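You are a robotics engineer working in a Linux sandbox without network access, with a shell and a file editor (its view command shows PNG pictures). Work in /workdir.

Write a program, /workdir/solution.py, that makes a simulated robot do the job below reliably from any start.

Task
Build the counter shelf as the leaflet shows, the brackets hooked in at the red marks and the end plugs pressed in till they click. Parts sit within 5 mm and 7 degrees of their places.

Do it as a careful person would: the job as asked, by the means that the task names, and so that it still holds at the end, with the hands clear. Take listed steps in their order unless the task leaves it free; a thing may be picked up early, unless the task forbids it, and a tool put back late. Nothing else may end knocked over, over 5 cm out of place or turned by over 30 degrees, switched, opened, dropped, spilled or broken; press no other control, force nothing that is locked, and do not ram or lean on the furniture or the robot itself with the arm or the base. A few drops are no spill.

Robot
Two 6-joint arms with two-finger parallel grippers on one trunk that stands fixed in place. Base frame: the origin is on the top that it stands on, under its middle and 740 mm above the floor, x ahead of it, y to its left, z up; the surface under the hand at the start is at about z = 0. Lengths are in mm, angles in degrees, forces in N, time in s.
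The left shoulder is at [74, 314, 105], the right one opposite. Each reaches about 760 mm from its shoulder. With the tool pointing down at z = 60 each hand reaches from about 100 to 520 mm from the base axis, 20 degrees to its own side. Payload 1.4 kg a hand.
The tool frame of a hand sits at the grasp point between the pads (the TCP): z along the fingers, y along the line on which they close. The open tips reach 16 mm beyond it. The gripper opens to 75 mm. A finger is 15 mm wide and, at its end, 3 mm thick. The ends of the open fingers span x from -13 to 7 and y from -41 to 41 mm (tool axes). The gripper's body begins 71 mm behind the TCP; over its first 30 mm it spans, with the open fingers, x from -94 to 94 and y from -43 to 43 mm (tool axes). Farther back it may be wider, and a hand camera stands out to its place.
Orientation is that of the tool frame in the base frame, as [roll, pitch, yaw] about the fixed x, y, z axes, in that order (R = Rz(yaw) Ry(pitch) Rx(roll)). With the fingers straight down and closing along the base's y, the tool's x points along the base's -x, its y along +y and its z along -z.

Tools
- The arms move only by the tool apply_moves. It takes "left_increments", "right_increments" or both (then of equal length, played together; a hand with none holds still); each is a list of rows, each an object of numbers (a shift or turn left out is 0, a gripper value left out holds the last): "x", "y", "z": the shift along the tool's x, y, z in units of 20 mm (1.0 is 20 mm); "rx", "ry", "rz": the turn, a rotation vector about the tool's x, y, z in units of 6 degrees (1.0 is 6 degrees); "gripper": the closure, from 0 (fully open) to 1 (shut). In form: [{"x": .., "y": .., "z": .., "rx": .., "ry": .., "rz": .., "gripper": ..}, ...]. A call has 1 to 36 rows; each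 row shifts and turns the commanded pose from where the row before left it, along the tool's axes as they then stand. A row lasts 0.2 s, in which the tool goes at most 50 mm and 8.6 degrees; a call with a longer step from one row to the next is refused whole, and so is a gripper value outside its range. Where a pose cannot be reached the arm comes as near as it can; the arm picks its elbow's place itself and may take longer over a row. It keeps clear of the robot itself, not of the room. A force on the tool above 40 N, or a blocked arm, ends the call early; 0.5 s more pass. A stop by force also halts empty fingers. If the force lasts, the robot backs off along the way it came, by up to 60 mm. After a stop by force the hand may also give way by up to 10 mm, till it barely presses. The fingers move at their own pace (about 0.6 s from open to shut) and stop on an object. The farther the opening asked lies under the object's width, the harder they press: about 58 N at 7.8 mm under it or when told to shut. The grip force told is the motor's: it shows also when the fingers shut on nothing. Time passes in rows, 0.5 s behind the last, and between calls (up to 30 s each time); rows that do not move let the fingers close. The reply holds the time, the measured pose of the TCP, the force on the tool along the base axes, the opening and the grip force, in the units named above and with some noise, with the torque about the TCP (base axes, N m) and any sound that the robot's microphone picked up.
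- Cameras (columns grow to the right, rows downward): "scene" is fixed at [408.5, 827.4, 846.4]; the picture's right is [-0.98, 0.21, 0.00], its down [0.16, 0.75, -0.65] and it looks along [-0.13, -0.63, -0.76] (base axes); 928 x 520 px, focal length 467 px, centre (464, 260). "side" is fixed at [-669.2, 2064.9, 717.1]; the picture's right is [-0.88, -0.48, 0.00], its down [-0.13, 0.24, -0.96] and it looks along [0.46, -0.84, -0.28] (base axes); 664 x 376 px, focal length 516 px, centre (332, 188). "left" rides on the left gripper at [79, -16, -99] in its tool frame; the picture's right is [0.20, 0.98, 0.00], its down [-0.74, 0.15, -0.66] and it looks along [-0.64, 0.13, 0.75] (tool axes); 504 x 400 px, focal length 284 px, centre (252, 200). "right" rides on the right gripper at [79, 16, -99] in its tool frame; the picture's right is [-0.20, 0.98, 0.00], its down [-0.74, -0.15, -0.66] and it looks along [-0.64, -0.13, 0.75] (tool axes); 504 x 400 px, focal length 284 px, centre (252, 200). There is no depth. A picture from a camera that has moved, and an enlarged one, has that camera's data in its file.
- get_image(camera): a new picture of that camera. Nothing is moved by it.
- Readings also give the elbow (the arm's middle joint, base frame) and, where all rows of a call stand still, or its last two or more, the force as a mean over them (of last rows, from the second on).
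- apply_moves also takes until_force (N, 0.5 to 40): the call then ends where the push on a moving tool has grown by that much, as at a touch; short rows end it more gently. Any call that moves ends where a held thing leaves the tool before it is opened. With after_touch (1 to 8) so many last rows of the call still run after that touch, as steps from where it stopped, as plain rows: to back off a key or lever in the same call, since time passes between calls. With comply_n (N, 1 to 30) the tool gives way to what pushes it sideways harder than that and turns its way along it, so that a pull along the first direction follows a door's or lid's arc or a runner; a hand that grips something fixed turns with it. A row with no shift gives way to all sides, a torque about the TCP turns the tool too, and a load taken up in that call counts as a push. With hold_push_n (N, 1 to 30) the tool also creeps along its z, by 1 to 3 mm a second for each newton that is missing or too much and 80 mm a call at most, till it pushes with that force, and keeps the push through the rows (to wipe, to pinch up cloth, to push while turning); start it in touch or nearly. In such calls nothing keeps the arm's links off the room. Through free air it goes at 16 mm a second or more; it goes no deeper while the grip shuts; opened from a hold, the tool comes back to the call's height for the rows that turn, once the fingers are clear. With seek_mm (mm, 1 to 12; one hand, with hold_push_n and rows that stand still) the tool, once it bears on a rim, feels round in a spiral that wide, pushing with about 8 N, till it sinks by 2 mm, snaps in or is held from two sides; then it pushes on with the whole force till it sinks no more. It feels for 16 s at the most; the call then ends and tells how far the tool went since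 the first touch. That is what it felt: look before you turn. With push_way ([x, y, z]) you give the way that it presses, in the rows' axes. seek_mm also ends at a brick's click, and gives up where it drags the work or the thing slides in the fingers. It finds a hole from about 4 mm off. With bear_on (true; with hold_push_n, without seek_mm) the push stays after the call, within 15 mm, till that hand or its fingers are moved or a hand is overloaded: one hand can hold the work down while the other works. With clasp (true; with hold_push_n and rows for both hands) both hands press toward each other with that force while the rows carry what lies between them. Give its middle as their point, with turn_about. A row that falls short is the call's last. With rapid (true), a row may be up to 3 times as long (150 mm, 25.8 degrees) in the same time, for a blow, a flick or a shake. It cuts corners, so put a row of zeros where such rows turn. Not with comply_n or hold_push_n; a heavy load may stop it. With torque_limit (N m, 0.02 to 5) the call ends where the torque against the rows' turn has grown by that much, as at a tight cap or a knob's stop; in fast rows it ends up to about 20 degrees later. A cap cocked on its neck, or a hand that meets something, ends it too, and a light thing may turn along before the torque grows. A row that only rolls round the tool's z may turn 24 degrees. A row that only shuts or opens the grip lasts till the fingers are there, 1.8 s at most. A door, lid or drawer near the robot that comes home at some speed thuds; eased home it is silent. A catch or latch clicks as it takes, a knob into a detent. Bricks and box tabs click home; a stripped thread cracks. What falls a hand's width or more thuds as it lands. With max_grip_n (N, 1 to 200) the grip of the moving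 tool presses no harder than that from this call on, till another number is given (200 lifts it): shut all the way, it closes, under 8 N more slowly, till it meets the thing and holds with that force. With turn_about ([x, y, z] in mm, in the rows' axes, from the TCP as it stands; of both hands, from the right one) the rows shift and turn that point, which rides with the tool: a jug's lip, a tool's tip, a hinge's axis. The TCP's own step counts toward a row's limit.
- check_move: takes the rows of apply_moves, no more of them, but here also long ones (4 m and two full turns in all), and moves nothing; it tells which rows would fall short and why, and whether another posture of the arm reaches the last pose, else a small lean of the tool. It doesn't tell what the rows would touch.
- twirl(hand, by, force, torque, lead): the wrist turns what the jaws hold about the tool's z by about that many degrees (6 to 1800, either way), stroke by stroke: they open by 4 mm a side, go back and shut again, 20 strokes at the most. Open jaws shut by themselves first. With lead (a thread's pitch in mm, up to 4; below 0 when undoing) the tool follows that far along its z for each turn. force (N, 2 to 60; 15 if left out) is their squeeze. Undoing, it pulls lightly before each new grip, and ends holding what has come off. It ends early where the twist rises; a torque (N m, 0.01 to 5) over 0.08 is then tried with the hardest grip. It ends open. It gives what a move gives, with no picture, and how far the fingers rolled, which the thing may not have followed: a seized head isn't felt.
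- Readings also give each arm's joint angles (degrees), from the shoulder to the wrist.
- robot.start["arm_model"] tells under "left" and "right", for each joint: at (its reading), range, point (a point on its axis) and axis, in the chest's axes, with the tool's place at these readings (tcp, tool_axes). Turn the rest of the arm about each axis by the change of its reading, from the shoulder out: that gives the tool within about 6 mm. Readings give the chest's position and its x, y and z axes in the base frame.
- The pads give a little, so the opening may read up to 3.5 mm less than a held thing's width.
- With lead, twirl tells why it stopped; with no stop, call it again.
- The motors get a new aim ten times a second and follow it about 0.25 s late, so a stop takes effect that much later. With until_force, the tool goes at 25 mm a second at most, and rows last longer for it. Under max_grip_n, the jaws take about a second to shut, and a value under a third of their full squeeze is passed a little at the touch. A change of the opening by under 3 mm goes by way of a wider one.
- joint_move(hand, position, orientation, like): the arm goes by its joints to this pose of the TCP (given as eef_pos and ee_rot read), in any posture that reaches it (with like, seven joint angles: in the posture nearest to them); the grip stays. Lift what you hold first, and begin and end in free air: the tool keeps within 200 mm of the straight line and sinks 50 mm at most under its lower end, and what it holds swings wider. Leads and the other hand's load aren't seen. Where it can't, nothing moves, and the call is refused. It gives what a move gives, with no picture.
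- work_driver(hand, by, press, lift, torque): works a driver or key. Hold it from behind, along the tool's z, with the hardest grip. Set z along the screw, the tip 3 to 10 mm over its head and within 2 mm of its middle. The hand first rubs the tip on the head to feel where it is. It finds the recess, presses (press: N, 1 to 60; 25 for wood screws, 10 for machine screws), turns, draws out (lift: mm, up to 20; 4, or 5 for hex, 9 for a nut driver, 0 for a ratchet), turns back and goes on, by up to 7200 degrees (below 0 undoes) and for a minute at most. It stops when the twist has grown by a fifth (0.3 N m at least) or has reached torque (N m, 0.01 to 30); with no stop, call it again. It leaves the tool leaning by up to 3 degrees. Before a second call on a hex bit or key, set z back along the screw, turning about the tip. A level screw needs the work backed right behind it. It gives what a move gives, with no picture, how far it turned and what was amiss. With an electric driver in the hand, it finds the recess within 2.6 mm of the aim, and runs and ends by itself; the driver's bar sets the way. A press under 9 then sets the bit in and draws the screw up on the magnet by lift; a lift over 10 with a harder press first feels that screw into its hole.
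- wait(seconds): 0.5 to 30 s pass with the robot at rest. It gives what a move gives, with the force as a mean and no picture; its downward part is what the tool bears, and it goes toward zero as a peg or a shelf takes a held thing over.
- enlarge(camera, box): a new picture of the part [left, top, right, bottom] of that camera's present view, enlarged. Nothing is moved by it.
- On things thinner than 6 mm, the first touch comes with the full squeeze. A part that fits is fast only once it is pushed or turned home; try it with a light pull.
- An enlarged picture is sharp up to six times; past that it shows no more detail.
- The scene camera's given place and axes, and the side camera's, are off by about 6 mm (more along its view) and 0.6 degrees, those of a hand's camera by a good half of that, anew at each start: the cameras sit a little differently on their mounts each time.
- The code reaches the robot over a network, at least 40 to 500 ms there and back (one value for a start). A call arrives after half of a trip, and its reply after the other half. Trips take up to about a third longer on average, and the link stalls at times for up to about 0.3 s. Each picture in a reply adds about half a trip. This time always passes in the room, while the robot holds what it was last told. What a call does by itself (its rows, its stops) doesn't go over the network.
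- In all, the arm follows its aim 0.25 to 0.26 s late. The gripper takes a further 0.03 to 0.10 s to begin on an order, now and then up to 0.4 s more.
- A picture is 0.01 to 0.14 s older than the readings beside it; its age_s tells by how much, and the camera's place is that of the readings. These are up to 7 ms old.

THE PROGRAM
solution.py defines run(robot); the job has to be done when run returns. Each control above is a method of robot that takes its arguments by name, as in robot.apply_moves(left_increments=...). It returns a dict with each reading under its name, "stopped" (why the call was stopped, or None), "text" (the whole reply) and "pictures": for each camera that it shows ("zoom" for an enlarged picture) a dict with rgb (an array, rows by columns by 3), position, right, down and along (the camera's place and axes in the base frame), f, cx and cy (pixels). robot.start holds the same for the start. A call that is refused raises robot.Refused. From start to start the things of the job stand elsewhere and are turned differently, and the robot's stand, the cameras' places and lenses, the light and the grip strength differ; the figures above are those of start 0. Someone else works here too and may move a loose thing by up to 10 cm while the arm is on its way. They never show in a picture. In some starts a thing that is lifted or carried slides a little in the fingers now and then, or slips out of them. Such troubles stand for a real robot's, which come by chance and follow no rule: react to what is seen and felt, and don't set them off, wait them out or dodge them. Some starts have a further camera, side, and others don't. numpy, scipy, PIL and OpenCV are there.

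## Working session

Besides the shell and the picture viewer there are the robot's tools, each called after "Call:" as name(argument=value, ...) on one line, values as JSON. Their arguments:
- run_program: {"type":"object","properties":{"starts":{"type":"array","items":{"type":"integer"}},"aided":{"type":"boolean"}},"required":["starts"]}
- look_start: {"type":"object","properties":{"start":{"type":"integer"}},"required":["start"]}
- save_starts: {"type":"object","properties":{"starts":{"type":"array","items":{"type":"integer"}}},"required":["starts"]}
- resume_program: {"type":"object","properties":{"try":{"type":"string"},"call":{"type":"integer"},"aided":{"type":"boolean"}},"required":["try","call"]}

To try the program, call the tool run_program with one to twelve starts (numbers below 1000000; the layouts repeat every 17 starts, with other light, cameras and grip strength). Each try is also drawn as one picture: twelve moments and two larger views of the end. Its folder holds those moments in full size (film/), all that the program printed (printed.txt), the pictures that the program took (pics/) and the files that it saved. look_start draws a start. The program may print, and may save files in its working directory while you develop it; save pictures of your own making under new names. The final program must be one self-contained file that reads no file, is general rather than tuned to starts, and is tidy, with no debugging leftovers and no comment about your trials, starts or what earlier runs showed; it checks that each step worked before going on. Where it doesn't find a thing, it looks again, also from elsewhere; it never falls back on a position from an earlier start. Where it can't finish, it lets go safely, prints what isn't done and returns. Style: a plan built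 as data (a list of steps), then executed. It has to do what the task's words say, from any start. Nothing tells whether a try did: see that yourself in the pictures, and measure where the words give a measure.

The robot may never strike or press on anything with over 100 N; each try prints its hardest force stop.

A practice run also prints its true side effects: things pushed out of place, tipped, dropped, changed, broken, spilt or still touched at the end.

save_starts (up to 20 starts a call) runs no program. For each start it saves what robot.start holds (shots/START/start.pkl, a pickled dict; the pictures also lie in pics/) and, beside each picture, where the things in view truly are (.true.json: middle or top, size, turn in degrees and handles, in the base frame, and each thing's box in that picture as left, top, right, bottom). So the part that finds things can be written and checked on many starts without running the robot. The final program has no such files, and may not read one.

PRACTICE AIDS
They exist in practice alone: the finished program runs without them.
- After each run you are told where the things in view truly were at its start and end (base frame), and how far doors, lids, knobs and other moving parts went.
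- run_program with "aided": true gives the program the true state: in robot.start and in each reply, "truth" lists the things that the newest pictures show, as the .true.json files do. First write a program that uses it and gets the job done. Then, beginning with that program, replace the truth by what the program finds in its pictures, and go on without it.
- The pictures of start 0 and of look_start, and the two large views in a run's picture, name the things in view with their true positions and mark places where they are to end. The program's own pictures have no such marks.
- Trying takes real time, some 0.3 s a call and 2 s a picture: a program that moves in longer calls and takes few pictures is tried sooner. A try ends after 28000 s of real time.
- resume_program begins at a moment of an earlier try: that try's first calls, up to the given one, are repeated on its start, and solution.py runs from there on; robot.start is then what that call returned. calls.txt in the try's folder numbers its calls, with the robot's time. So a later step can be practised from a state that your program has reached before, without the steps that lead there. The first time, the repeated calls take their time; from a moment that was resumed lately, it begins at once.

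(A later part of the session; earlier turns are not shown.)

```bash
cd /workdir; cat dev/drop.py; cat dev/h.py
```

```text
# drop test: parts are let fall on their way, then found and fetched again
exec(open('/workdir/dev/h.py').read())
View.__getstate__=lambda s:{k:v for k,v in s.__dict__.items() if k not in('gx','gy','colour','distance')}
def _ss(s,d):
    c=d['claimed'];View.__init__(s,dict(rgb=d['rgb'],f=d['f'],cx=0,cy=0),d['camera']);s.__dict__.update(d)
View.__setstate__=_ss
TR={'t':{}}
def truth_now(W,kind):
    out=[]
    for e in ('scene','left','right'):
        out+=[(tuple(t['centre']),t['yaw'],t['tilt']) for t in W.robot.get_image(camera=e).get('truth',[]) if kind in t['name']]
    return sorted(set(out))
_find=Survey.find
def find(S,kind):
    if (S.round in(1,3) if S.lost else S.round in(2,5,9)) and ST.get('sv')!=ST['calls']: ST['sv']=ST['calls'];save(f"s{ST.get('drop',0)}_{ST['calls']}",S)
    return _find(S,kind)
Survey.find=find
class Done(Exception): pass
def virtual(W,kind):
    y=np.mean([b.middle[1] for b in W.things if b.name in TRAYS]);T=level(321,y-np.clip(y,-45,45),0,-90);s=RANDOM.choice((-1,1));h=RANDOM.choice((128,0)) if kind!='board' else 128
    return T@{'bracket':shift(120*s,45,119.5+h),'board':shift(0,-5,119.5+h),'rail':shift(0,-43,128.7+h),'plug':shift(120*s,55,297.5),'upright':shift(120*s,55,90)}[kind]
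def drop(W,arm,goal):
    part=arm.held;aims=arm.paced(arm.route(goal,22));k=max(2,int(len(aims)*RANDOM.uniform(.15,1)))
    W.play({arm:aims[:k]});arm.held=None;W.belief.attach(part,None);part.anchor=part.pose;note('DROP from',part.middle,part.pose[2,:3])
    W.call('apply_moves',**{arm.name+'_increments':[{'gripper':0.}]});arm.shut=False;ST['drop']=ST.get('drop',0)+1
    raise Lost(part)
def trial(W,kind,dropit):
    """get one part of a kind into a hold that suits a virtual place"""
    place=virtual(W,kind);state={'dropped':not dropit};t0=ST['clock']
    parts=W.find(kind);mine=min(parts,key=lambda b:norm(b.middle-b.origin)*0+(-1000*bool(W.holder(b))-500*bool(flat_side(b)) if not dropit else -1000*bool(W.holder(b))+RANDOM.random()))
    built={i:b for i,b in enumerate(parts) if b is not mine}
    def action(W,step,built):
        trip=choose(W,step,place,built)
        if not state['dropped'] and trip.legs:
            leg=trip.legs[0]
            if not leg.arm.held: pick(leg,trip.part)
            arm=leg.arm;state['dropped']=True
            q=arm.posture(place@shift(*PARTS[kind].way[0][0])@turn(z=0)@inv(arm.held.local))
            if not arm.leeway(q)>2 or arm.sweep(q,arm.q)<150:
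                for _ in range(300):
                    T=shift(*RANDOM.uniform((220,-350,130),(450,450,300))-arm.hand.pose[:3,3])@nudged(arm.hand.pose,np.r_[0,0,0,RANDOM.normal(0,30,3)],arm.hand.pose[:3,3]);q=arm.posture(T)
                    if arm.leeway(q)>5 and arm.room(q,W.blockers(arm),load=arm.load())[0]>24: break
            try: drop(W,arm,q)
            finally: ST['want']=kind
        if ST.pop('want',None) or W.setbacks: note('TRUTH',truth_now(W,kind),'belief',trip.part.middle,trip.part.pose[2,:3])
        if fetch(W,trip):
            arm=trip.legs[-1].arm;approach(arm,trip.place@shift(*PARTS[kind].way[0][0])@inv(arm.held.local));check_hold(arm);built['x']=trip.part
    note('#####',kind,'drop' if dropit else 'as it lies');save(f"t{ST['calls']}",W,built)
    ok=_step(W,Step('x',action,kind),built);note('RESULT',kind,ok,'setbacks',W.setbacks,'time',ST['clock']-t0)
    if not ok: note('TRUTH',truth_now(W,kind))
    return ok
def tests(robot,seq):
    W=World(robot);get_ready(W);Survey(W).complete()
    for a in W.arms: park(a)
    for kind,dropit in seq:
        for a in W.arms:
            if a.held and (a.held.name!=kind or not dropit):
                lost=recover(W,clear=PARTS);note('aside',[b.name for b in lost]);Survey(W).complete()
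                for b in W.arms: park(b)
        if W.find(kind): trial(W,kind,dropit)
# dev harness: builds prog from src, logs to log.txt, saves overlays and checkpoints
import os
os.environ['OMP_NUM_THREADS']='1'
import sys,json,pickle,time,glob,traceback,types
prog=types.ModuleType('prog');sys.modules['prog']=prog
for _f in sorted(glob.glob('/workdir/src/[a-y]_*.py')): exec(compile(open(_f).read(),_f,'exec'),prog.__dict__)
globals().update({k:v for k,v in prog.__dict__.items() if not k.startswith('__')})
cv2.setNumThreads(1)
_l=open('/workdir/dev/lib.py').read();exec(_l[_l.index('np.set_print'):])
START=int(os.getcwd().split('start')[-1]) if 'start' in os.getcwd() else 0
LOG=open('log.txt','a',buffering=1);TXT=open('text.txt','a',buffering=1);TRU=open('truth.txt','a',buffering=1);ST=dict(calls=0,clock=0,pic=0,cpu=time.process_time())
def fmt(w):
    if isinstance(w,(float,np.floating)): return f'{w:.2f}'
    if isinstance(w,np.ndarray): return '['+' '.join(f'{v:.1f}' for v in w.ravel())+']'
    return str(w)
def note(*w): print(f"{ST['clock']:5.0f} c{ST['calls']}",*map(fmt,w),file=LOG)
prog.note=note
class Proxy:
    def __init__(s,r): s.r=r;s.start=r.start;s.Refused=r.Refused;s.last=r.start
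    def __getattr__(s,n):
        def f(**k):
            if ST['clock']>ST.get('cap',2300): raise TimeoutError('cap')
            ST['calls']+=1;r=getattr(s.r,n)(**k);ST['clock']=r.get('clock',ST['clock']);s.last=r
            print(ST['calls'],n,r['text'].replace('\n',' | '),file=TXT)
            if 'out of reach' in r['text'] or (n=='check_move' and 'short' in r['text'] and not globals().get('re')): note('REACH',n,[l[:200] for l in r['text'].split('\n') if 'reach' in l or 'short' in l])
            if 'truth' in r: print(ST['calls'],json.dumps([(t['name'],t.get('centre'),t.get('yaw'),t.get('tilt')) for t in r['truth']]),file=TRU)
            if r.get('stopped'): note('STOPPED',n,r['stopped'])
            for ln in r['text'].split('\n'):
                if any(w in ln.lower() for w in('click','thud','sound','crack')): note('SOUND',ln[:150])
            return r
        return f
_fit=Belief.fit;SEEN=[]
def fit(self,view,bodies,*a,**k):
    o=_fit(self,view,bodies,*a,**k);SEEN.extend(o);return o
Belief.fit=fit
def overlay(view,outl,tag=''):
    ST['pic']+=1;im=draw(view,outl);os.makedirs('o',exist_ok=True)
    cv2.imwrite(f"o/{ST['pic']:03}r.jpg",view.rgb[:,:,::-1].astype(np.uint8),[1,96]);pickle.dump(dict(f=view.f,c=view.centre,C=view.camera.pose,b=[(o.body.name,o.body.pose) for o in outl]),open(f"o/{ST['pic']:03}.pkl",'wb'))
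    cv2.putText(im,f"{ST['pic']} {view.camera.name} {tag}",(4,14),0,.5,(255,255,0),1);cv2.imwrite(f"o/{ST['pic']:03}.jpg",im[:,:,::-1],[1,90])
_dig=World.digest
def digest(self,eye,view,wanted=(),*a,**k):
    SEEN.clear();t=time.process_time();seen=_dig(self,eye,view,wanted,*a,**k);overlay(view,SEEN)
    note(f"  pic{ST['pic']}",view.camera.name,f'{time.process_time()-t:.1f}s',' '.join(f"{'*' if o.body in wanted else ''}{o.body.name[:3]}{support([o]):.1f}" for o in SEEN),*['MISS '+b.name for b in wanted if b not in seen])
    return seen
World.digest=digest
_play=World.play;REC=[]
def play(self,aims,**k):
    try: _play(self,aims,**k)
    finally:
        for a,x in aims.items():
            REC.append((ST['calls'],a.name,a.held and a.held.name,bool(k.get('rapid')),x[-1],a.motors,a.force,a.held and a.held.local))
            note('    mv',a.name[0],len(x),'lag',a.motors-x[-1],'F',a.force)
World.play=play
NAMED={**{('S',k):v for k,v in SHAPES.items()},**{('F',k):v for k,v in FINGERS.items()},('P',0):PALM};IDS={id(v):k for k,v in NAMED.items()}
def save(name,*state):
    class P(pickle.Pickler):
        def persistent_id(s,o): return ('R',0) if isinstance(o,Proxy) else IDS.get(id(o))
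    P(open(f'ck_{name}.pkl','wb')).dump((dict(ST),state));note('CHECKPOINT',name,'cpu',time.process_time()-ST['cpu'])
def restore(path,robot):
    class U(pickle.Unpickler):
        def persistent_load(s,k): return robot if k==('R',0) else NAMED[k]
    st,state=U(open(path,'rb')).load();st.pop('cpu');ST.update(st);return state
_step=prog.do_step
def do_step(W,step,built):
    save(PLAN.index(step),W,built);return _step(W,step,built)
prog.do_step=do_step
_rec=prog.recover
def recover(W,*a,**k):
    e=sys.exc_info()[1]
    if e: note('   why',type(e).__name__,[getattr(x,'name','') for x in e.args],[f.name for f in traceback.extract_tb(e.__traceback__)][1:])
    return _rec(W,*a,**k)
prog.recover=recover
def compare(W):
    tb=truth_bodies(json.load(open(f'/workdir/shots/truth{START%17}.json')));out=[]
    for b in W.things:
        o=min([t for t in tb if t.name==b.name] or [b],key=lambda t:norm(t.middle-b.middle))
        out.append(f"{b.name[:3]}{norm(o.middle-b.middle):.0f}/{min(norm(rotvec(inv(o.pose@turn(z=a))@b.pose)) for a in (PARTS[b.name].turns if b.name in PARTS else (0,))):.0f}")
    note('COMPARE',*out)
_comp=Survey.complete
def complete(S,*a,**k):
    t=time.process_time();first=not S.world.things;r=_comp(S,*a,**k);note('SURVEY rounds',S.round+1,'missing',S.missing(),'cpu',time.process_time()-t)
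    if first: compare(S.world)
    return r
Survey.complete=complete
def resume(robot,path):
    W,built=restore(path,robot)
    try: all(do_step(W,s,built) for s in PLAN if s.name not in built)
    finally: recover(W,clear=PARTS)
def main(robot): prog.run(robot)
def run(robot):
    try: main(Proxy(robot))
    except Exception: note(traceback.format_exc())
    import resource
    pickle.dump(REC,open('rec.pkl','wb'));note('END cpu',time.process_time()-ST['cpu'],'MB',resource.getrusage(0).ru_maxrss//1024)
```

```bash
cd /workdir; for n in 22 23 17; do echo "=== $n"; grep "#####\|DROP\|TRUTH\|RESULT\|FAILED [a-z]\|why\|drag\|Error\|SURVEY\|COMPARE\|aside" runs/032_start$n/log.txt | grep -v "'action', 'drop'" | cut -c1-190; done
```

```text
=== 22
  137 c52 SURVEY rounds 5 missing [] cpu 78.71
  137 c52 COMPARE lef5/1 upr4/1 boa5/0 rig3/0 upr3/1 boa2/1 lea6/0 pli4/0 rai3/4 bra2/1 bra5/1 bra2/65 plu2/1 plu5/2 rai5/1 bra5/0
  175 c56 ##### bracket as it lies
  309 c128 RESULT bracket True setbacks 0 time 133.90
  339 c145 aside ['bracket']
  352 c153 SURVEY rounds 2 missing [] cpu 8.98
  365 c155 ##### upright drop
  392 c170 DROP from [431.3 -242.1 220.5] [-0.0 -0.9 0.5]
  418 c185 SURVEY rounds 2 missing [] cpu 6.70
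  430 c190 TRUTH [((382.0, 336.0, 28.0), -92.0, 90), ((473.0, -175.0, 28.0), 70.0, 89)] belief [474.8 -173.5 28.9] [0.0 1.0 0.0]
  521 c240 RESULT upright True setbacks 1 time 155.40
  555 c259 aside ['upright']
  569 c267 SURVEY rounds 2 missing [] cpu 7.94
  581 c269 ##### rail drop
  610 c286 DROP from [435.9 261.1 371.0] [0.6 0.4 0.7]
  630 c301 SURVEY rounds 2 missing [] cpu 6.19
  640 c306 TRUTH [((381.0, 245.0, 29.0), -95.0, 89), ((401.0, -293.0, 24.0), 0.0, 0)] belief [381.8 249.2 28.4] [0.2 -1.0 0.1]
  676 c324 RESULT rail True setbacks 1 time 95.50
  707 c341 aside ['rail']
  723 c349 SURVEY rounds 2 missing [] cpu 5.91
  734 c351 ##### plug drop
  761 c365 DROP from [304.9 451.4 163.2] [0.2 -0.4 0.9]
  922 c419 SURVEY rounds 10 missing ['plug'] cpu 116.54
  947 c423 FAILED no plug is to be seen
  947 c423    why Failed [''] []
 1041 c458 SURVEY rounds 7 missing [] cpu 69.26
 1066 c465 TRUTH [((316.0, 466.0, 21.0), -174.0, 90), ((353.0, -413.0, 12.0), 166.0, 0)] belief [316.8 469.3 20.4] [1.0 0.0 0.0]
 1066 c465    why Lost ['plug'] ['action', 'fetch']
 1183 c503 SURVEY rounds 6 missing [] cpu 69.50
 1208 c510 TRUTH [((316.0, 466.0, 21.0), -174.0, 90), ((353.0, -413.0, 12.0), 166.0, 0)] belief [316.6 469.7 20.0] [1.0 -0.0 0.0]
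 1208 c510    why Lost ['plug'] ['action', 'fetch']
TimeoutError: cap
=== 23
  126 c44 SURVEY rounds 5 missing [] cpu 77.99
  126 c44 COMPARE rig4/0 upr3/1 boa3/0 lef3/0 upr3/1 boa4/0 lea13/1 pli3/0 rai4/0 bra3/0 bra3/0 bra4/1 rai3/0 bra3/66 plu4/1 plu4/2
  148 c48 ##### bracket as it lies
  148 c48 drag left [0.6 0.0 -0.8] [600.4 402.8 6.1] [-12.0 -20.8 0.0]
  176 c60    why Lost ['bracket'] ['action', 'fetch']
  193 c74 SURVEY rounds 2 missing [] cpu 10.58
  212 c81 TRUTH [((313.0, -243.0, 35.0), -90.0, 0), ((313.0, 383.0, 35.0), -90.0, 0), ((468.0, -243.0, 35.0), -90.0, 0), ((594.0, 386.0, 7.0), 41.0, 90)] belief [590.5 386.3 6.7] [-1.0 0.0 0
  246 c102 TRUTH [((313.0, -243.0, 35.0), -90.0, 0), ((313.0, 383.0, 35.0), -90.0, 0), ((468.0, -243.0, 35.0), -90.0, 0), ((592.0, 386.0, 43.0), 21.0, 85)] belief [591.4 385.6 40.5] [-1.0 0.
  294 c130 RESULT bracket True setbacks 1 time 146.10
  325 c149 aside ['bracket']
  342 c158 SURVEY rounds 2 missing [] cpu 11.66
  360 c160 ##### upright drop
  384 c174 DROP from [389.5 190.6 263.6] [-0.1 -0.2 1.0]
  401 c189 SURVEY rounds 2 missing [] cpu 8.43
  413 c194 TRUTH [((381.0, -190.0, 28.0), -90.0, 90), ((386.0, 73.0, 19.0), -177.0, 86)] belief [387.9 66.6 11.5] [-0.0 -1.0 0.1]
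  441 c212 RESULT upright True setbacks 1 time 80.70
  469 c231 aside ['upright']
  479 c239 SURVEY rounds 2 missing [] cpu 9.35
  493 c241 ##### rail drop
  520 c256 DROP from [397.6 -79.5 242.0] [0.1 -0.7 0.7]
  634 c310 SURVEY rounds 10 missing ['rail'] cpu 54.07
  651 c314 FAILED no rail is to be seen
  651 c314    why Failed [''] []
  748 c360 SURVEY rounds 10 missing ['rail'] cpu 48.27
  764 c364 FAILED no rail is to be seen
  764 c364    why Failed [''] []
  840 c408 SURVEY rounds 10 missing ['rail'] cpu 47.17
  856 c412 FAILED no rail is to be seen
  856 c412    why Failed [''] []
  932 c456 SURVEY rounds 10 missing ['rail'] cpu 46.05
  948 c460 FAILED no rail is to be seen
  948 c460    why Failed [''] []
 1030 c504 SURVEY rounds 9 missing [] cpu 49.80
 1048 c511 TRUTH [((289.0, -55.0, 32.0), 159.0, 180), ((400.0, 433.0, 24.0), 0.0, 0)] belief [378.5 -93.1 22.8] [0.0 0.0 1.0]
 1074 c528    why Lost ['rail'] ['action', 'fetch', 'take', 'pick', 'grip', 'shut_on']
 1158 c570 SURVEY rounds 8 missing [] cpu 36.47
 1175 c577 TRUTH [((289.0, -55.0, 32.0), 159.0, 180), ((400.0, 433.0, 24.0), 0.0, 0)] belief [231.6 -35.8 22.9] [-0.0 -0.0 1.0]
 1204 c595 RESULT rail True setbacks 6 time 710.90
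 1232 c614 aside ['rail']
 1244 c622 SURVEY rounds 2 missing [] cpu 5.37
 1252 c624 ##### plug drop
TimeoutError: cap
=== 17
   81 c38 SURVEY rounds 4 missing [] cpu 43.54
   81 c38 COMPARE rig6/1 upr6/1 boa5/1 lef6/0 upr8/1 boa7/0 lea0/0 pli6/0 rai5/2 rai27/98 bra6/1 bra12/1 bra9/0 bra5/1 plu6/1 plu5/1
   99 c42 ##### board drop
  126 c61 DROP from [380.7 -250.5 101.9] [0.0 -1.0 -0.0]
  142 c76 SURVEY rounds 2 missing [] cpu 10.11
  156 c81 TRUTH [((380.0, -209.0, 45.0), 1.0, 169), ((381.0, 589.0, 56.0), -180.0, 90)] belief [432.8 -202.9 41.1] [-0.0 0.3 1.0]
  206 c111    why Lost ['board'] ['action', 'fetch', 'take', 'pick', 'grip', 'shut_on']
  226 c127 SURVEY rounds 2 missing [] cpu 9.76
  239 c132 TRUTH [((381.0, 589.0, 56.0), -180.0, 90), ((388.0, -240.0, 45.0), 3.0, 169)] belief [443.3 -227.6 44.1] [0.0 -0.3 1.0]
  239 c132 drag right [-0.0 -0.0 -1.0] [443.3 -227.6 44.1] [-95.1 -113.4 0.0]
  278 c147    why Lost ['board'] ['action', 'fetch']
  293 c161 SURVEY rounds 2 missing [] cpu 9.91
  308 c166 TRUTH [((381.0, 589.0, 56.0), -180.0, 90), ((382.0, -241.0, 45.0), 3.0, 169)] belief [434.2 -231.3 41.3] [-0.0 0.3 1.0]
  348 c193 TRUTH [((381.0, 589.0, 56.0), -180.0, 90), ((392.0, -253.0, 109.0), 8.0, 151)] belief [395.3 -232.7 104.6] [-0.2 0.4 0.9]
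  358 c195    why Lost ['board'] ['action', 'fetch', 'set_aside', 'put_down', 'approach', 'go', 'play', 'play', 'send', 'call']
  391 c220 SURVEY rounds 2 missing [] cpu 9.08
  405 c225 TRUTH [((360.0, -330.0, 32.0), 48.0, 171), ((381.0, 589.0, 56.0), -180.0, 90)] belief [356.6 -322.9 31.9] [0.1 -0.1 -1.0]
  434 c246 TRUTH [((358.0, -327.0, 53.0), 48.0, 175), ((381.0, 589.0, 56.0), -180.0, 90)] belief [359.1 -321.4 54.2] [-0.0 -0.1 -1.0]
  442 c250    why Lost ['board'] ['action', 'fetch', 'take', 'hand_over', 'approach', 'go', 'play', 'play', 'send', 'call']
  577 c303 SURVEY rounds 10 missing ['board'] cpu 88.83
  601 c307 FAILED no board is to be seen
  601 c307    why Failed [''] []
  727 c354 SURVEY rounds 10 missing ['board'] cpu 104.99
  750 c358 FAILED no board is to be seen
  750 c358    why Failed [''] []
  751 c362 RESULT board False setbacks 7 time 651.60
  751 c365 TRUTH [((381.0, 589.0, 56.0), -180.0, 90), ((425.0, -87.0, 38.0), 16.0, 161)]
  751 c365 ##### board drop
  783 c382 DROP from [504.6 189.2 464.9] [-0.9 -0.3 0.2]
  929 c438 SURVEY rounds 10 missing ['board'] cpu 98.41
  951 c445 TRUTH [((400.0, 250.0, 41.0), -91.0, 148), ((425.0, -86.0, 38.0), 16.0, 161)] belief [398.9 255.6 40.7] [-0.1 -0.5 -0.9]
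  979 c465 TRUTH [((410.0, 248.0, 73.0), -90.0, 147), ((425.0, -86.0, 38.0), 16.0, 161)] belief [413.2 252.6 68.3] [-0.2 -0.5 -0.8]
  992 c469    why Lost ['board'] ['action', 'fetch', 'take', 'hand_over', 'approach', 'go', 'play', 'play', 'send', 'call']
 1140 c524 SURVEY rounds 10 missing ['board'] cpu 109.71
 1167 c531 TRUTH [((260.0, -25.0, 35.0), -170.0, 155), ((427.0, -87.0, 38.0), 15.0, 160)] belief [203.7 -24.9 23.3] [0.0 0.7 0.8]
TimeoutError: cap
```

```bash
cd /workdir; for n in 19 26 21 20 31 25; do echo "=== $n"; grep "#####\|DROP\|TRUTH\|RESULT\|FAILED [a-z]\|why\|drag\|Error\|SURVEY\|COMPARE\|aside" runs/032_start$n/log.txt | grep -v "'action', 'drop'" | cut -c1-180; done
```

```text
=== 19
  175 c66 SURVEY rounds 7 missing [] cpu 91.22
  175 c66 COMPARE rig2/0 upr2/1 boa3/1 lef3/1 upr2/1 boa2/1 lea7/3 pli1/0 rai3/1 bra2/1 bra2/1 bra3/1 plu3/1 rai3/1 bra3/3 plu3/1
  198 c70 ##### board drop
  226 c87 DROP from [419.8 -330.8 245.1] [0.5 -0.8 -0.4]
  244 c102 SURVEY rounds 2 missing [] cpu 8.10
  257 c107 TRUTH [((381.0, 490.0, 56.0), -180.0, 90), ((481.0, -359.0, 33.0), -2.0, 173)] belief [477.5 -357.4 35.6] [-0.1 -0.0 -1.0]
  285 c122    why Lost ['board'] ['action', 'fetch', 'take', 'pick', 'grip', 'shut_on']
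  303 c136 SURVEY rounds 2 missing [] cpu 7.78
  315 c141 TRUTH [((381.0, 490.0, 56.0), -180.0, 90), ((478.0, -394.0, 24.0), 1.0, 160)] belief [427.2 -391.6 18.9] [0.0 0.3 0.9]
  351 c163 TRUTH [((381.0, 490.0, 56.0), -180.0, 90), ((480.0, -408.0, 75.0), 4.0, 146)] belief [428.3 -408.2 77.2] [-0.0 0.5 0.9]
  398 c185    why Lost ['board'] ['action', 'fetch', 'take', 'hand_over', 'grip', 'shut_on']
  408 c196 TRUTH [((339.0, -83.0, 405.0), -17.0, 16), ((381.0, 490.0, 56.0), -180.0, 90)] belief [291.8 -71.7 397.0] [0.3 -0.0 -1.0]
  429 c207    why Lost ['board'] ['action', 'fetch', 'take', 'hand_over', 'reach_for']
  440 c218 TRUTH [((239.0, -14.0, 416.0), -3.0, 48), ((381.0, 490.0, 56.0), -180.0, 90)] belief [197.8 -3.3 380.7] [0.7 -0.0 -0.7]
  484 c241    why Lost ['board'] ['action', 'fetch', 'take', 'hand_over', 'grip', 'shut_on']
  497 c252 TRUTH [((259.0, -27.0, 345.0), -33.0, 34), ((381.0, 490.0, 56.0), -180.0, 90)] belief [212.4 2.0 369.9] [-0.4 0.4 -0.8]
  545 c274    why Lost ['board'] ['action', 'fetch', 'take', 'hand_over', 'grip', 'shut_on']
  554 c285 TRUTH [((323.0, 34.0, 335.0), -5.0, 14), ((381.0, 490.0, 56.0), -180.0, 90)] belief [319.2 33.6 341.2] [0.2 -0.1 -1.0]
  609 c315 TRUTH [((230.0, 86.0, 444.0), -6.0, 44), ((381.0, 490.0, 56.0), -180.0, 90)] belief [230.7 82.1 449.3] [0.6 -0.3 -0.7]
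  616 c318 RESULT board True setbacks 6 time 418.90
  616 c318 ##### board drop
  620 c320 DROP from [314.9 84.3 302.3] [-0.1 -0.0 1.0]
  645 c336 SURVEY rounds 2 missing [] cpu 8.93
  658 c341 TRUTH [((277.0, -1.0, 52.0), -96.0, 145), ((381.0, 490.0, 56.0), -180.0, 90)] belief [274.8 -0.5 52.6] [0.0 -0.6 -0.8]
  690 c356 RESULT board True setbacks 1 time 73.70
  690 c356 ##### board drop
  695 c358 DROP from [402.5 53.4 266.2] [0.0 0.6 0.8]
  720 c373 SURVEY rounds 2 missing [] cpu 8.59
  739 c380 TRUTH [((381.0, 490.0, 56.0), -180.0, 90), ((412.0, 22.0, 39.0), -88.0, 136)] belief [419.3 -28.8 57.0] [-0.2 -0.7 0.7]
  739 c380    why Lost ['board'] ['action', 'fetch']
  757 c392 SURVEY rounds 2 missing [] cpu 8.91
  776 c399 TRUTH [((381.0, 490.0, 56.0), -180.0, 90), ((412.0, 22.0, 39.0), -88.0, 136)] belief [410.1 21.5 39.0] [-0.0 -0.8 -0.7]
  776 c399    why Lost ['board'] ['action', 'fetch']
  799 c412 SURVEY rounds 2 missing [] cpu 8.02
  813 c417 TRUTH [((381.0, 490.0, 56.0), -180.0, 90), ((412.0, 22.0, 39.0), -88.0, 136)] belief [410.3 22.5 38.1] [0.0 -0.8 -0.7]
  813 c417    why Lost ['board'] ['action', 'fetch']
  835 c430 SURVEY rounds 2 missing [] cpu 9.36
  851 c435 TRUTH [((381.0, 490.0, 56.0), -180.0, 90), ((412.0, 22.0, 39.0), -88.0, 136)] belief [410.3 22.2 39.4] [0.0 -0.7 -0.7]
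  851 c435    why Lost ['board'] ['action', 'fetch']
  867 c447 SURVEY rounds 2 missing [] cpu 8.25
  879 c452 TRUTH [((381.0, 490.0, 56.0), -180.0, 90), ((412.0, 22.0, 39.0), -88.0, 136)] belief [410.2 22.9 39.4] [0.0 -0.8 -0.7]
  879 c452    why Lost ['board'] ['action', 'fetch']
  901 c465 SURVEY rounds 2 missing [] cpu 9.16
  916 c470 TRUTH [((381.0, 490.0, 56.0), -180.0, 90), ((412.0, 22.0, 39.0), -88.0, 136)] belief [411.1 19.8 36.7] [-0.0 -0.7 -0.7]
  916 c470    why Lost ['board'] ['action', 'fetch']
  919 c474 RESULT board False setbacks 7 time 229.20
  919 c477 TRUTH [((381.0, 490.0, 56.0), -180.0, 90), ((412.0, 22.0, 39.0), -88.0, 136)]
  919 c477 ##### board drop
  953 c492 DROP from [485.4 165.2 448.9] [-0.7 -0.0 0.7]
 1113 c551 SURVEY rounds 10 missing ['board'] cpu 96.67
 1133 c558 TRUTH [((418.0, 21.0, 27.0), -86.0, 158), ((474.0, 181.0, 87.0), -86.0, 120)] belief [416.6 23.1 30.2] [0.0 -0.5 -0.9]
 1183 c586    why Lost ['board'] ['action', 'fetch', 'take', 'pick', 'grip', 'shut_on']
 1248 c616 SURVEY rounds 4 missing [] cpu 37.82
TimeoutError: cap
=== 26
  184 c69 SURVEY rounds 8 missing [] cpu 131.08
  184 c69 COMPARE rig3/0 upr3/3 boa4/0 lef5/1 upr4/1 boa5/1 lea0/0 pli2/0 bra2/0 bra3/0 rai4/0 rai5/1 bra6/0 bra5/1 plu6/1 plu2/1
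  212 c73 ##### board drop
  243 c89 DROP from [346.4 128.1 315.6] [-0.2 0.0 1.0]
  279 c109 SURVEY rounds 3 missing [] cpu 17.49
  297 c116 TRUTH [((380.0, 90.0, 41.0), -89.0, 57), ((381.0, -300.0, 56.0), 0.0, 90)] belief [381.4 93.1 39.2] [-0.0 -0.8 0.5]
  322 c134 RESULT board True setbacks 1 time 110.40
  322 c134 ##### board drop
  325 c136 DROP from [300.4 36.5 224.8] [0.1 -0.3 0.9]
  389 c171 SURVEY rounds 4 missing [] cpu 33.97
  406 c176 TRUTH [((292.0, 34.0, 51.0), -90.0, 146), ((381.0, -300.0, 56.0), 0.0, 90)] belief [295.6 90.0 44.9] [0.0 0.5 0.8]
  406 c176    why Lost ['board'] ['action', 'fetch']
  440 c196 SURVEY rounds 3 missing [] cpu 20.56
  462 c203 TRUTH [((292.0, 34.0, 51.0), -90.0, 146), ((381.0, -300.0, 56.0), 0.0, 90)] belief [293.1 35.3 51.2] [0.0 -0.6 -0.8]
  462 c203    why Lost ['board'] ['action', 'fetch']
  490 c225 SURVEY rounds 3 missing [] cpu 19.94
  509 c232 TRUTH [((292.0, 34.0, 51.0), -90.0, 146), ((381.0, -300.0, 56.0), 0.0, 90)] belief [292.7 35.5 52.8] [0.0 -0.6 -0.8]
  509 c232    why Lost ['board'] ['action', 'fetch']
  520 c244 SURVEY rounds 2 missing [] cpu 10.00
  533 c249 TRUTH [((292.0, 34.0, 51.0), -90.0, 146), ((381.0, -300.0, 56.0), 0.0, 90)] belief [292.1 35.5 52.7] [0.0 -0.6 -0.8]
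  533 c249    why Lost ['board'] ['action', 'fetch']
  591 c279 SURVEY rounds 5 missing [] cpu 47.48
  614 c286 TRUTH [((292.0, 34.0, 51.0), -90.0, 146), ((381.0, -300.0, 56.0), 0.0, 90)] belief [293.1 35.5 51.0] [0.0 -0.6 -0.8]
  614 c286    why Lost ['board'] ['action', 'fetch']
  678 c319 SURVEY rounds 5 missing [] cpu 46.98
  706 c326 TRUTH [((292.0, 34.0, 51.0), -90.0, 146), ((381.0, -300.0, 56.0), 0.0, 90)] belief [296.3 80.4 41.9] [-0.0 0.5 0.8]
  706 c326    why Lost ['board'] ['action', 'fetch']
  707 c330 RESULT board False setbacks 7 time 384.80
  707 c333 TRUTH [((292.0, 34.0, 51.0), -90.0, 146), ((381.0, -300.0, 56.0), 0.0, 90)]
  707 c333 ##### board drop
  732 c350 DROP from [429.4 -171.2 311.9] [0.5 -0.8 -0.0]
  813 c391 SURVEY rounds 6 missing [] cpu 55.55
  837 c398 TRUTH [((292.0, 34.0, 51.0), -90.0, 146), ((488.0, -177.0, 88.0), 16.0, 74)] belief [490.7 -174.4 89.2] [0.1 1.0 0.3]
  914 c446 RESULT board True setbacks 1 time 206.30
  914 c446 ##### board drop
  916 c448 DROP from [345.1 64.5 263.8] [-0.3 0.0 1.0]
  956 c472 SURVEY rounds 3 missing [] cpu 24.27
  981 c479 TRUTH [((282.0, 36.0, 26.0), -94.0, 180), ((387.0, 65.0, 44.0), 91.0, 124)] belief [381.8 123.6 42.8] [-0.0 0.8 0.6]
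 1053 c521 RESULT board True setbacks 1 time 139.50
 1053 c521 ##### board drop
 1057 c523 DROP from [397.2 -67.5 275.2] [0.2 -0.5 0.9]
 1081 c538 SURVEY rounds 2 missing [] cpu 10.36
 1101 c545 TRUTH [((282.0, 36.0, 26.0), -94.0, 180), ((402.0, -78.0, 65.0), -81.0, 6)] belief [403.7 -74.8 65.1] [0.0 0.1 1.0]
 1138 c569 TRUTH [((282.0, 36.0, 26.0), -94.0, 180), ((407.0, -78.0, 116.0), -82.0, 21)] belief [419.1 -76.7 114.6] [-0.0 0.4 0.9]
 1192 c601 RESULT board True setbacks 1 time 138.50
 1192 c601 ##### board drop
 1195 c603 DROP from [436.1 276.0 281.4] [0.2 -0.1 1.0]
 1235 c629 SURVEY rounds 4 missing [] cpu 27.22
 1249 c634 TRUTH [((282.0, 36.0, 26.0), -94.0, 180), ((418.0, 151.0, 45.0), 90.0, 138)] belief [418.6 154.3 44.0] [0.0 0.7 -0.7]
 1249 c634    why Lost ['board'] ['action', 'fetch']
TimeoutError: cap
=== 21
  233 c67 SURVEY rounds 10 missing ['plug'] cpu 162.69
  233 c67 COMPARE lef17/0 upr18/2 boa17/1 rig4/1 upr5/1 boa4/1 lea0/0 bra4/1 bra4/1 rai17/1 rai3/2 bra17/1 bra17/1 pli19/0 plu3/0
  260 c71 ##### upright drop
  294 c90 DROP from [432.0 414.1 289.0] [-0.4 -0.7 0.6]
  340 c114 SURVEY rounds 3 missing [] cpu 25.73
  356 c119 TRUTH [((385.0, -108.0, 28.0), -91.0, 90), ((461.0, 427.0, 30.0), 180.0, 86)] belief [452.3 411.7 31.6] [-1.0 -0.0 0.1]
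  399 c141 RESULT upright True setbacks 1 time 138.70
  399 c141 ##### upright drop
  402 c143 DROP from [278.6 -193.8 248.7] [-0.3 0.2 0.9]
  483 c178 SURVEY rounds 6 missing [] cpu 46.57
  508 c185 TRUTH [((233.0, -229.0, 50.0), -117.0, 105), ((385.0, -108.0, 28.0), -91.0, 90)] belief [357.2 -280.9 19.3] [-0.0 1.0 -0.0]
  508 c185 drag right [0.1 0.2 -1.0] [357.2 -280.9 19.3] [5.2 -59.8 0.0]
  537 c199    why Lost ['upright'] ['action', 'fetch']
  625 c236 SURVEY rounds 6 missing [] cpu 49.94
  651 c243 TRUTH [((233.0, -229.0, 50.0), -117.0, 105), ((385.0, -108.0, 28.0), -91.0, 90)] belief [229.5 -227.5 50.4] [1.0 0.1 -0.3]
  654 c244 FAILED no free way for the right arm
  654 c244    why Failed [''] ['action', 'fetch', 'take', 'pick', 'reach_for', 'approach', 'go', 'route']
  659 c251 TRUTH [((233.0, -229.0, 50.0), -117.0, 105), ((385.0, -108.0, 28.0), -91.0, 90)] belief [229.5 -227.5 50.4] [1.0 0.1 -0.3]
  659 c251 FAILED no free way for the right arm
  659 c251    why Failed [''] ['action', 'fetch', 'take', 'pick', 'reach_for', 'approach', 'go', 'route']
  669 c258 TRUTH [((233.0, -229.0, 50.0), -117.0, 105), ((385.0, -108.0, 28.0), -91.0, 90)] belief [229.5 -227.5 50.4] [1.0 0.1 -0.3]
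  669 c258 FAILED no free way for the right arm
  669 c258    why Failed [''] ['action', 'fetch', 'take', 'pick', 'reach_for', 'approach', 'go', 'route']
  678 c265 TRUTH [((233.0, -229.0, 50.0), -117.0, 105), ((385.0, -108.0, 28.0), -91.0, 90)] belief [229.5 -227.5 50.4] [1.0 0.1 -0.3]
  678 c265 FAILED no free way for the right arm
  678 c265    why Failed [''] ['action', 'fetch', 'take', 'pick', 'reach_for', 'approach', 'go', 'route']
  688 c272 TRUTH [((233.0, -229.0, 50.0), -117.0, 105), ((385.0, -108.0, 28.0), -91.0, 90)] belief [229.5 -227.5 50.4] [1.0 0.1 -0.3]
  732 c295 TRUTH [((234.0, -229.0, 97.0), -117.0, 104), ((385.0, -107.0, 28.0), -91.0, 90)] belief [234.0 -229.2 103.3] [1.0 0.0 -0.2]
  738 c297 FAILED no free way for the left arm
  738 c297    why Failed [''] ['action', 'fetch', 'take', 'hand_over', 'approach', 'go', 'route']
  746 c301 RESULT upright False setbacks 7 time 346.90
  746 c304 TRUTH [((234.0, -205.0, 72.0), -116.0, 105), ((385.0, -107.0, 28.0), -91.0, 90)]
  789 c326 aside ['upright']
  802 c334 SURVEY rounds 2 missing [] cpu 9.68
  816 c336 ##### rail drop
  851 c357 DROP from [473.9 385.3 300.7] [0.8 0.3 0.4]
  951 c411 SURVEY rounds 10 missing ['rail'] cpu 43.75
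  970 c415 FAILED no rail is to be seen
  970 c415    why Failed [''] []
 1065 c465 SURVEY rounds 10 missing ['rail'] cpu 47.98
 1080 c469 FAILED no rail is to be seen
 1080 c469    why Failed [''] []
 1164 c514 SURVEY rounds 10 missing ['rail'] cpu 39.14
 1181 c518 FAILED no rail is to be seen
 1181 c518    why Failed [''] []
TimeoutError: cap
=== 20
  311 c86 SURVEY rounds 10 missing [] cpu 274.81
  311 c86 COMPARE lef23/0 upr27/2 boa24/1 rig13/1 upr12/1 boa13/1 lea19/1 pli8/1 bra13/2 bra12/1 rai48/3 rai10/1 plu12/4 bra8/1 bra11/1 plu25/2
  346 c90 ##### upright drop
  371 c107 DROP from [438.4 -290.4 259.1] [0.3 -0.7 0.6]
  390 c122 SURVEY rounds 2 missing [] cpu 8.70
  402 c127 TRUTH [((381.0, 280.0, 28.0), -90.0, 90), ((504.0, -367.0, 28.0), -87.0, 90)] belief [517.5 -356.5 28.9] [-0.1 1.0 0.0]
  402 c127    why Lost ['upright'] ['action', 'fetch']
  415 c139 SURVEY rounds 2 missing [] cpu 8.44
  427 c144 TRUTH [((381.0, 280.0, 28.0), -90.0, 90), ((504.0, -367.0, 28.0), -87.0, 90)] belief [514.4 -356.7 30.7] [-0.1 1.0 -0.0]
  427 c144    why Lost ['upright'] ['action', 'fetch']
  450 c160 SURVEY rounds 3 missing [] cpu 16.64
  464 c165 TRUTH [((381.0, 280.0, 28.0), -90.0, 90), ((504.0, -367.0, 28.0), -87.0, 90)] belief [514.6 -357.3 29.0] [-0.1 -1.0 0.0]
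  464 c165    why Lost ['upright'] ['action', 'fetch']
  478 c177 SURVEY rounds 2 missing [] cpu 9.79
  492 c182 TRUTH [((381.0, 280.0, 28.0), -90.0, 90), ((504.0, -367.0, 28.0), -87.0, 90)] belief [514.5 -357.8 28.6] [-0.1 -1.0 0.0]
  492 c182    why Lost ['upright'] ['action', 'fetch']
  507 c194 SURVEY rounds 2 missing [] cpu 7.97
  518 c199 TRUTH [((381.0, 280.0, 28.0), -90.0, 90), ((504.0, -367.0, 28.0), -87.0, 90)] belief [512.2 -357.8 27.9] [-0.1 -1.0 0.0]
  518 c199    why Lost ['upright'] ['action', 'fetch']
  532 c211 SURVEY rounds 2 missing [] cpu 8.51
  543 c216 TRUTH [((381.0, 280.0, 28.0), -90.0, 90), ((504.0, -367.0, 28.0), -87.0, 90)] belief [509.4 -357.9 28.5] [-0.1 -1.0 0.0]
  543 c216    why Lost ['upright'] ['action', 'fetch']
  546 c220 RESULT upright False setbacks 7 time 200.80
  546 c223 TRUTH [((381.0, 280.0, 28.0), -90.0, 90), ((504.0, -367.0, 28.0), -87.0, 90)]
  546 c223 ##### upright drop
  581 c242 DROP from [469.9 263.1 257.7] [-0.2 -0.6 0.7]
  618 c268 SURVEY rounds 3 missing [] cpu 25.41
  642 c275 TRUTH [((468.0, 258.0, 127.0), -109.0, 35), ((504.0, -367.0, 28.0), -87.0, 90)] belief [502.5 223.2 186.4] [0.1 0.5 -0.9]
  654 c282    why Lost ['upright'] ['action', 'fetch', 'take', 'pick', 'reach_for']
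  680 c299 SURVEY rounds 2 missing [] cpu 10.08
  694 c304 TRUTH [((473.0, 254.0, 121.0), -111.0, 40), ((504.0, -367.0, 28.0), -87.0, 90)] belief [446.4 244.7 128.1] [0.0 0.7 -0.7]
  767 c346 RESULT upright True setbacks 2 time 220.40
  793 c363 aside ['upright']
  850 c384 SURVEY rounds 4 missing [] cpu 24.74
  867 c386 ##### rail drop
  867 c386    why Lost ['rail'] ['action', 'fetch']
  910 c413 SURVEY rounds 4 missing [] cpu 15.68
  926 c420 TRUTH [((354.0, -467.0, 6.0), 171.0, 90), ((401.0, 383.0, 24.0), 0.0, 0)] belief [397.9 389.9 23.2] [0.0 0.0 1.0]
  926 c420    why Lost ['rail'] ['action', 'fetch']
  978 c448 SURVEY rounds 4 missing [] cpu 16.63
 1021 c466 DROP from [284.3 45.2 368.2] [-0.8 0.4 0.5]
 1057 c492 SURVEY rounds 4 missing [] cpu 14.45
 1072 c499 TRUTH [((295.0, 67.0, 24.0), 180.0, 90), ((401.0, 383.0, 24.0), 0.0, 0)] belief [296.1 74.6 24.7] [0.0 1.0 -0.1]
 1104 c518 RESULT rail True setbacks 3 time 236.70
 1104 c518 ##### rail drop
 1107 c520 DROP from [307.5 -74.7 182.4] [-0.1 -0.1 1.0]
 1138 c536 SURVEY rounds 2 missing [] cpu 5.45
 1147 c541 TRUTH [((323.0, -51.0, 24.0), 67.0, 90), ((401.0, 383.0, 24.0), 0.0, 0)] belief [325.3 -38.4 21.2] [0.0 1.0 -0.1]
 1231 c598 RESULT rail True setbacks 1 time 127.40
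    attempt(set_aside, arm)
  File "/workdir/src/i_skills.py", line 165, in set_aside
TimeoutError: cap
=== 31
   97 c40 SURVEY rounds 4 missing [] cpu 40.03
   97 c40 COMPARE lef4/0 upr5/1 boa5/0 rig8/0 upr8/1 boa8/1 lea10/1 pli5/0 rai8/0 rai5/1 bra9/2 bra5/0 bra6/0 bra8/0 plu4/1 plu903/73
  116 c44 ##### plug drop
  142 c59 DROP from [311.7 -350.3 168.1] [0.3 -0.2 0.9]
  321 c112 SURVEY rounds 10 missing ['plug'] cpu 138.34
  350 c116 FAILED no plug is to be seen
  350 c116    why Failed [''] []
  391 c136 SURVEY rounds 3 missing [] cpu 15.34
  404 c141 TRUTH [((170.0, 444.0, 12.0), -86.0, 0), ((425.0, -376.0, 20.0), 1.0, 0)] belief [419.4 -379.9 17.9] [-0.1 -0.1 1.0]
  414 c145    why Lost ['plug'] ['action', 'fetch', 'take', 'pick', 'reach_for']
  482 c174 SURVEY rounds 5 missing [] cpu 36.29
  503 c181 TRUTH [((170.0, 444.0, 12.0), -86.0, 0), ((425.0, -376.0, 20.0), 1.0, 0)] belief [419.1 -379.9 19.9] [0.0 0.1 1.0]
  510 c184    why Lost ['plug'] ['action', 'fetch', 'take', 'pick', 'reach_for']
  660 c231 SURVEY rounds 10 missing ['plug'] cpu 102.42
  689 c235 FAILED no plug is to be seen
  689 c235    why Failed [''] []
  846 c285 SURVEY rounds 10 missing ['plug'] cpu 103.49
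  870 c289 FAILED no plug is to be seen
  870 c289    why Failed [''] []
 1024 c342 SURVEY rounds 10 missing ['plug'] cpu 114.14
 1044 c346 FAILED no plug is to be seen
 1044 c346    why Failed [''] []
 1046 c350 RESULT plug False setbacks 7 time 929.50
 1046 c353 TRUTH [((170.0, 444.0, 12.0), -86.0, 0)]
 1046 c353 ##### plug drop
 1075 c368 DROP from [311.5 294.6 165.6] [-0.2 0.2 1.0]
 1215 c419 SURVEY rounds 10 missing ['plug'] cpu 92.98
 1242 c423 FAILED no plug is to be seen
 1242 c423    why Failed [''] []
TimeoutError: cap
=== 25
  238 c88 SURVEY rounds 10 missing ['plug'] cpu 140.14
  238 c88 COMPARE lef21/0 upr21/1 boa20/0 rig6/0 upr7/1 boa6/0 lea35/0 pli8/0 bra7/0 rai6/1 bra7/1 bra21/1 rai8/0 bra8/1
  257 c92 ##### rail drop
  285 c109 DROP from [503.9 324.5 266.3] [-0.5 -0.8 0.3]
  494 c204 SURVEY rounds 10 missing ['plug'] cpu 129.46
  519 c211 TRUTH [((387.0, -308.0, 24.0), -9.0, 0), ((490.0, 340.0, 44.0), 24.0, 90)] belief [483.2 343.1 44.2] [-0.0 -1.0 0.0]
  581 c252 RESULT rail True setbacks 1 time 323.30
  581 c252 ##### rail drop
  584 c254 DROP from [338.0 99.5 162.8] [0.1 0.1 1.0]
  777 c326 SURVEY rounds 10 missing ['plug'] cpu 116.06
  796 c333 TRUTH [((356.0, 94.0, 24.0), 69.0, 90), ((387.0, -308.0, 24.0), -9.0, 0)] belief [350.8 99.2 23.8] [-0.0 -1.0 -0.0]
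  829 c352 RESULT rail True setbacks 1 time 248.40
  859 c370 aside ['rail']
 1025 c432 SURVEY rounds 10 missing ['plug'] cpu 124.23
 1048 c436 ##### upright drop
 1075 c451 DROP from [400.4 144.3 343.6] [0.1 0.0 1.0]
 1178 c504 SURVEY rounds 6 missing [] cpu 65.30
 1200 c509 TRUTH [((258.0, 83.0, 31.0), 98.0, 90), ((385.0, -203.0, 28.0), -99.0, 90)] belief [252.4 84.5 32.0] [-1.0 0.0 -0.0]
 1226 c525 RESULT upright True setbacks 1 time 177.20
 1226 c525 ##### upright drop
 1229 c527 DROP from [318.3 236.8 317.9] [0.1 0.1 1.0]
TimeoutError: cap
```

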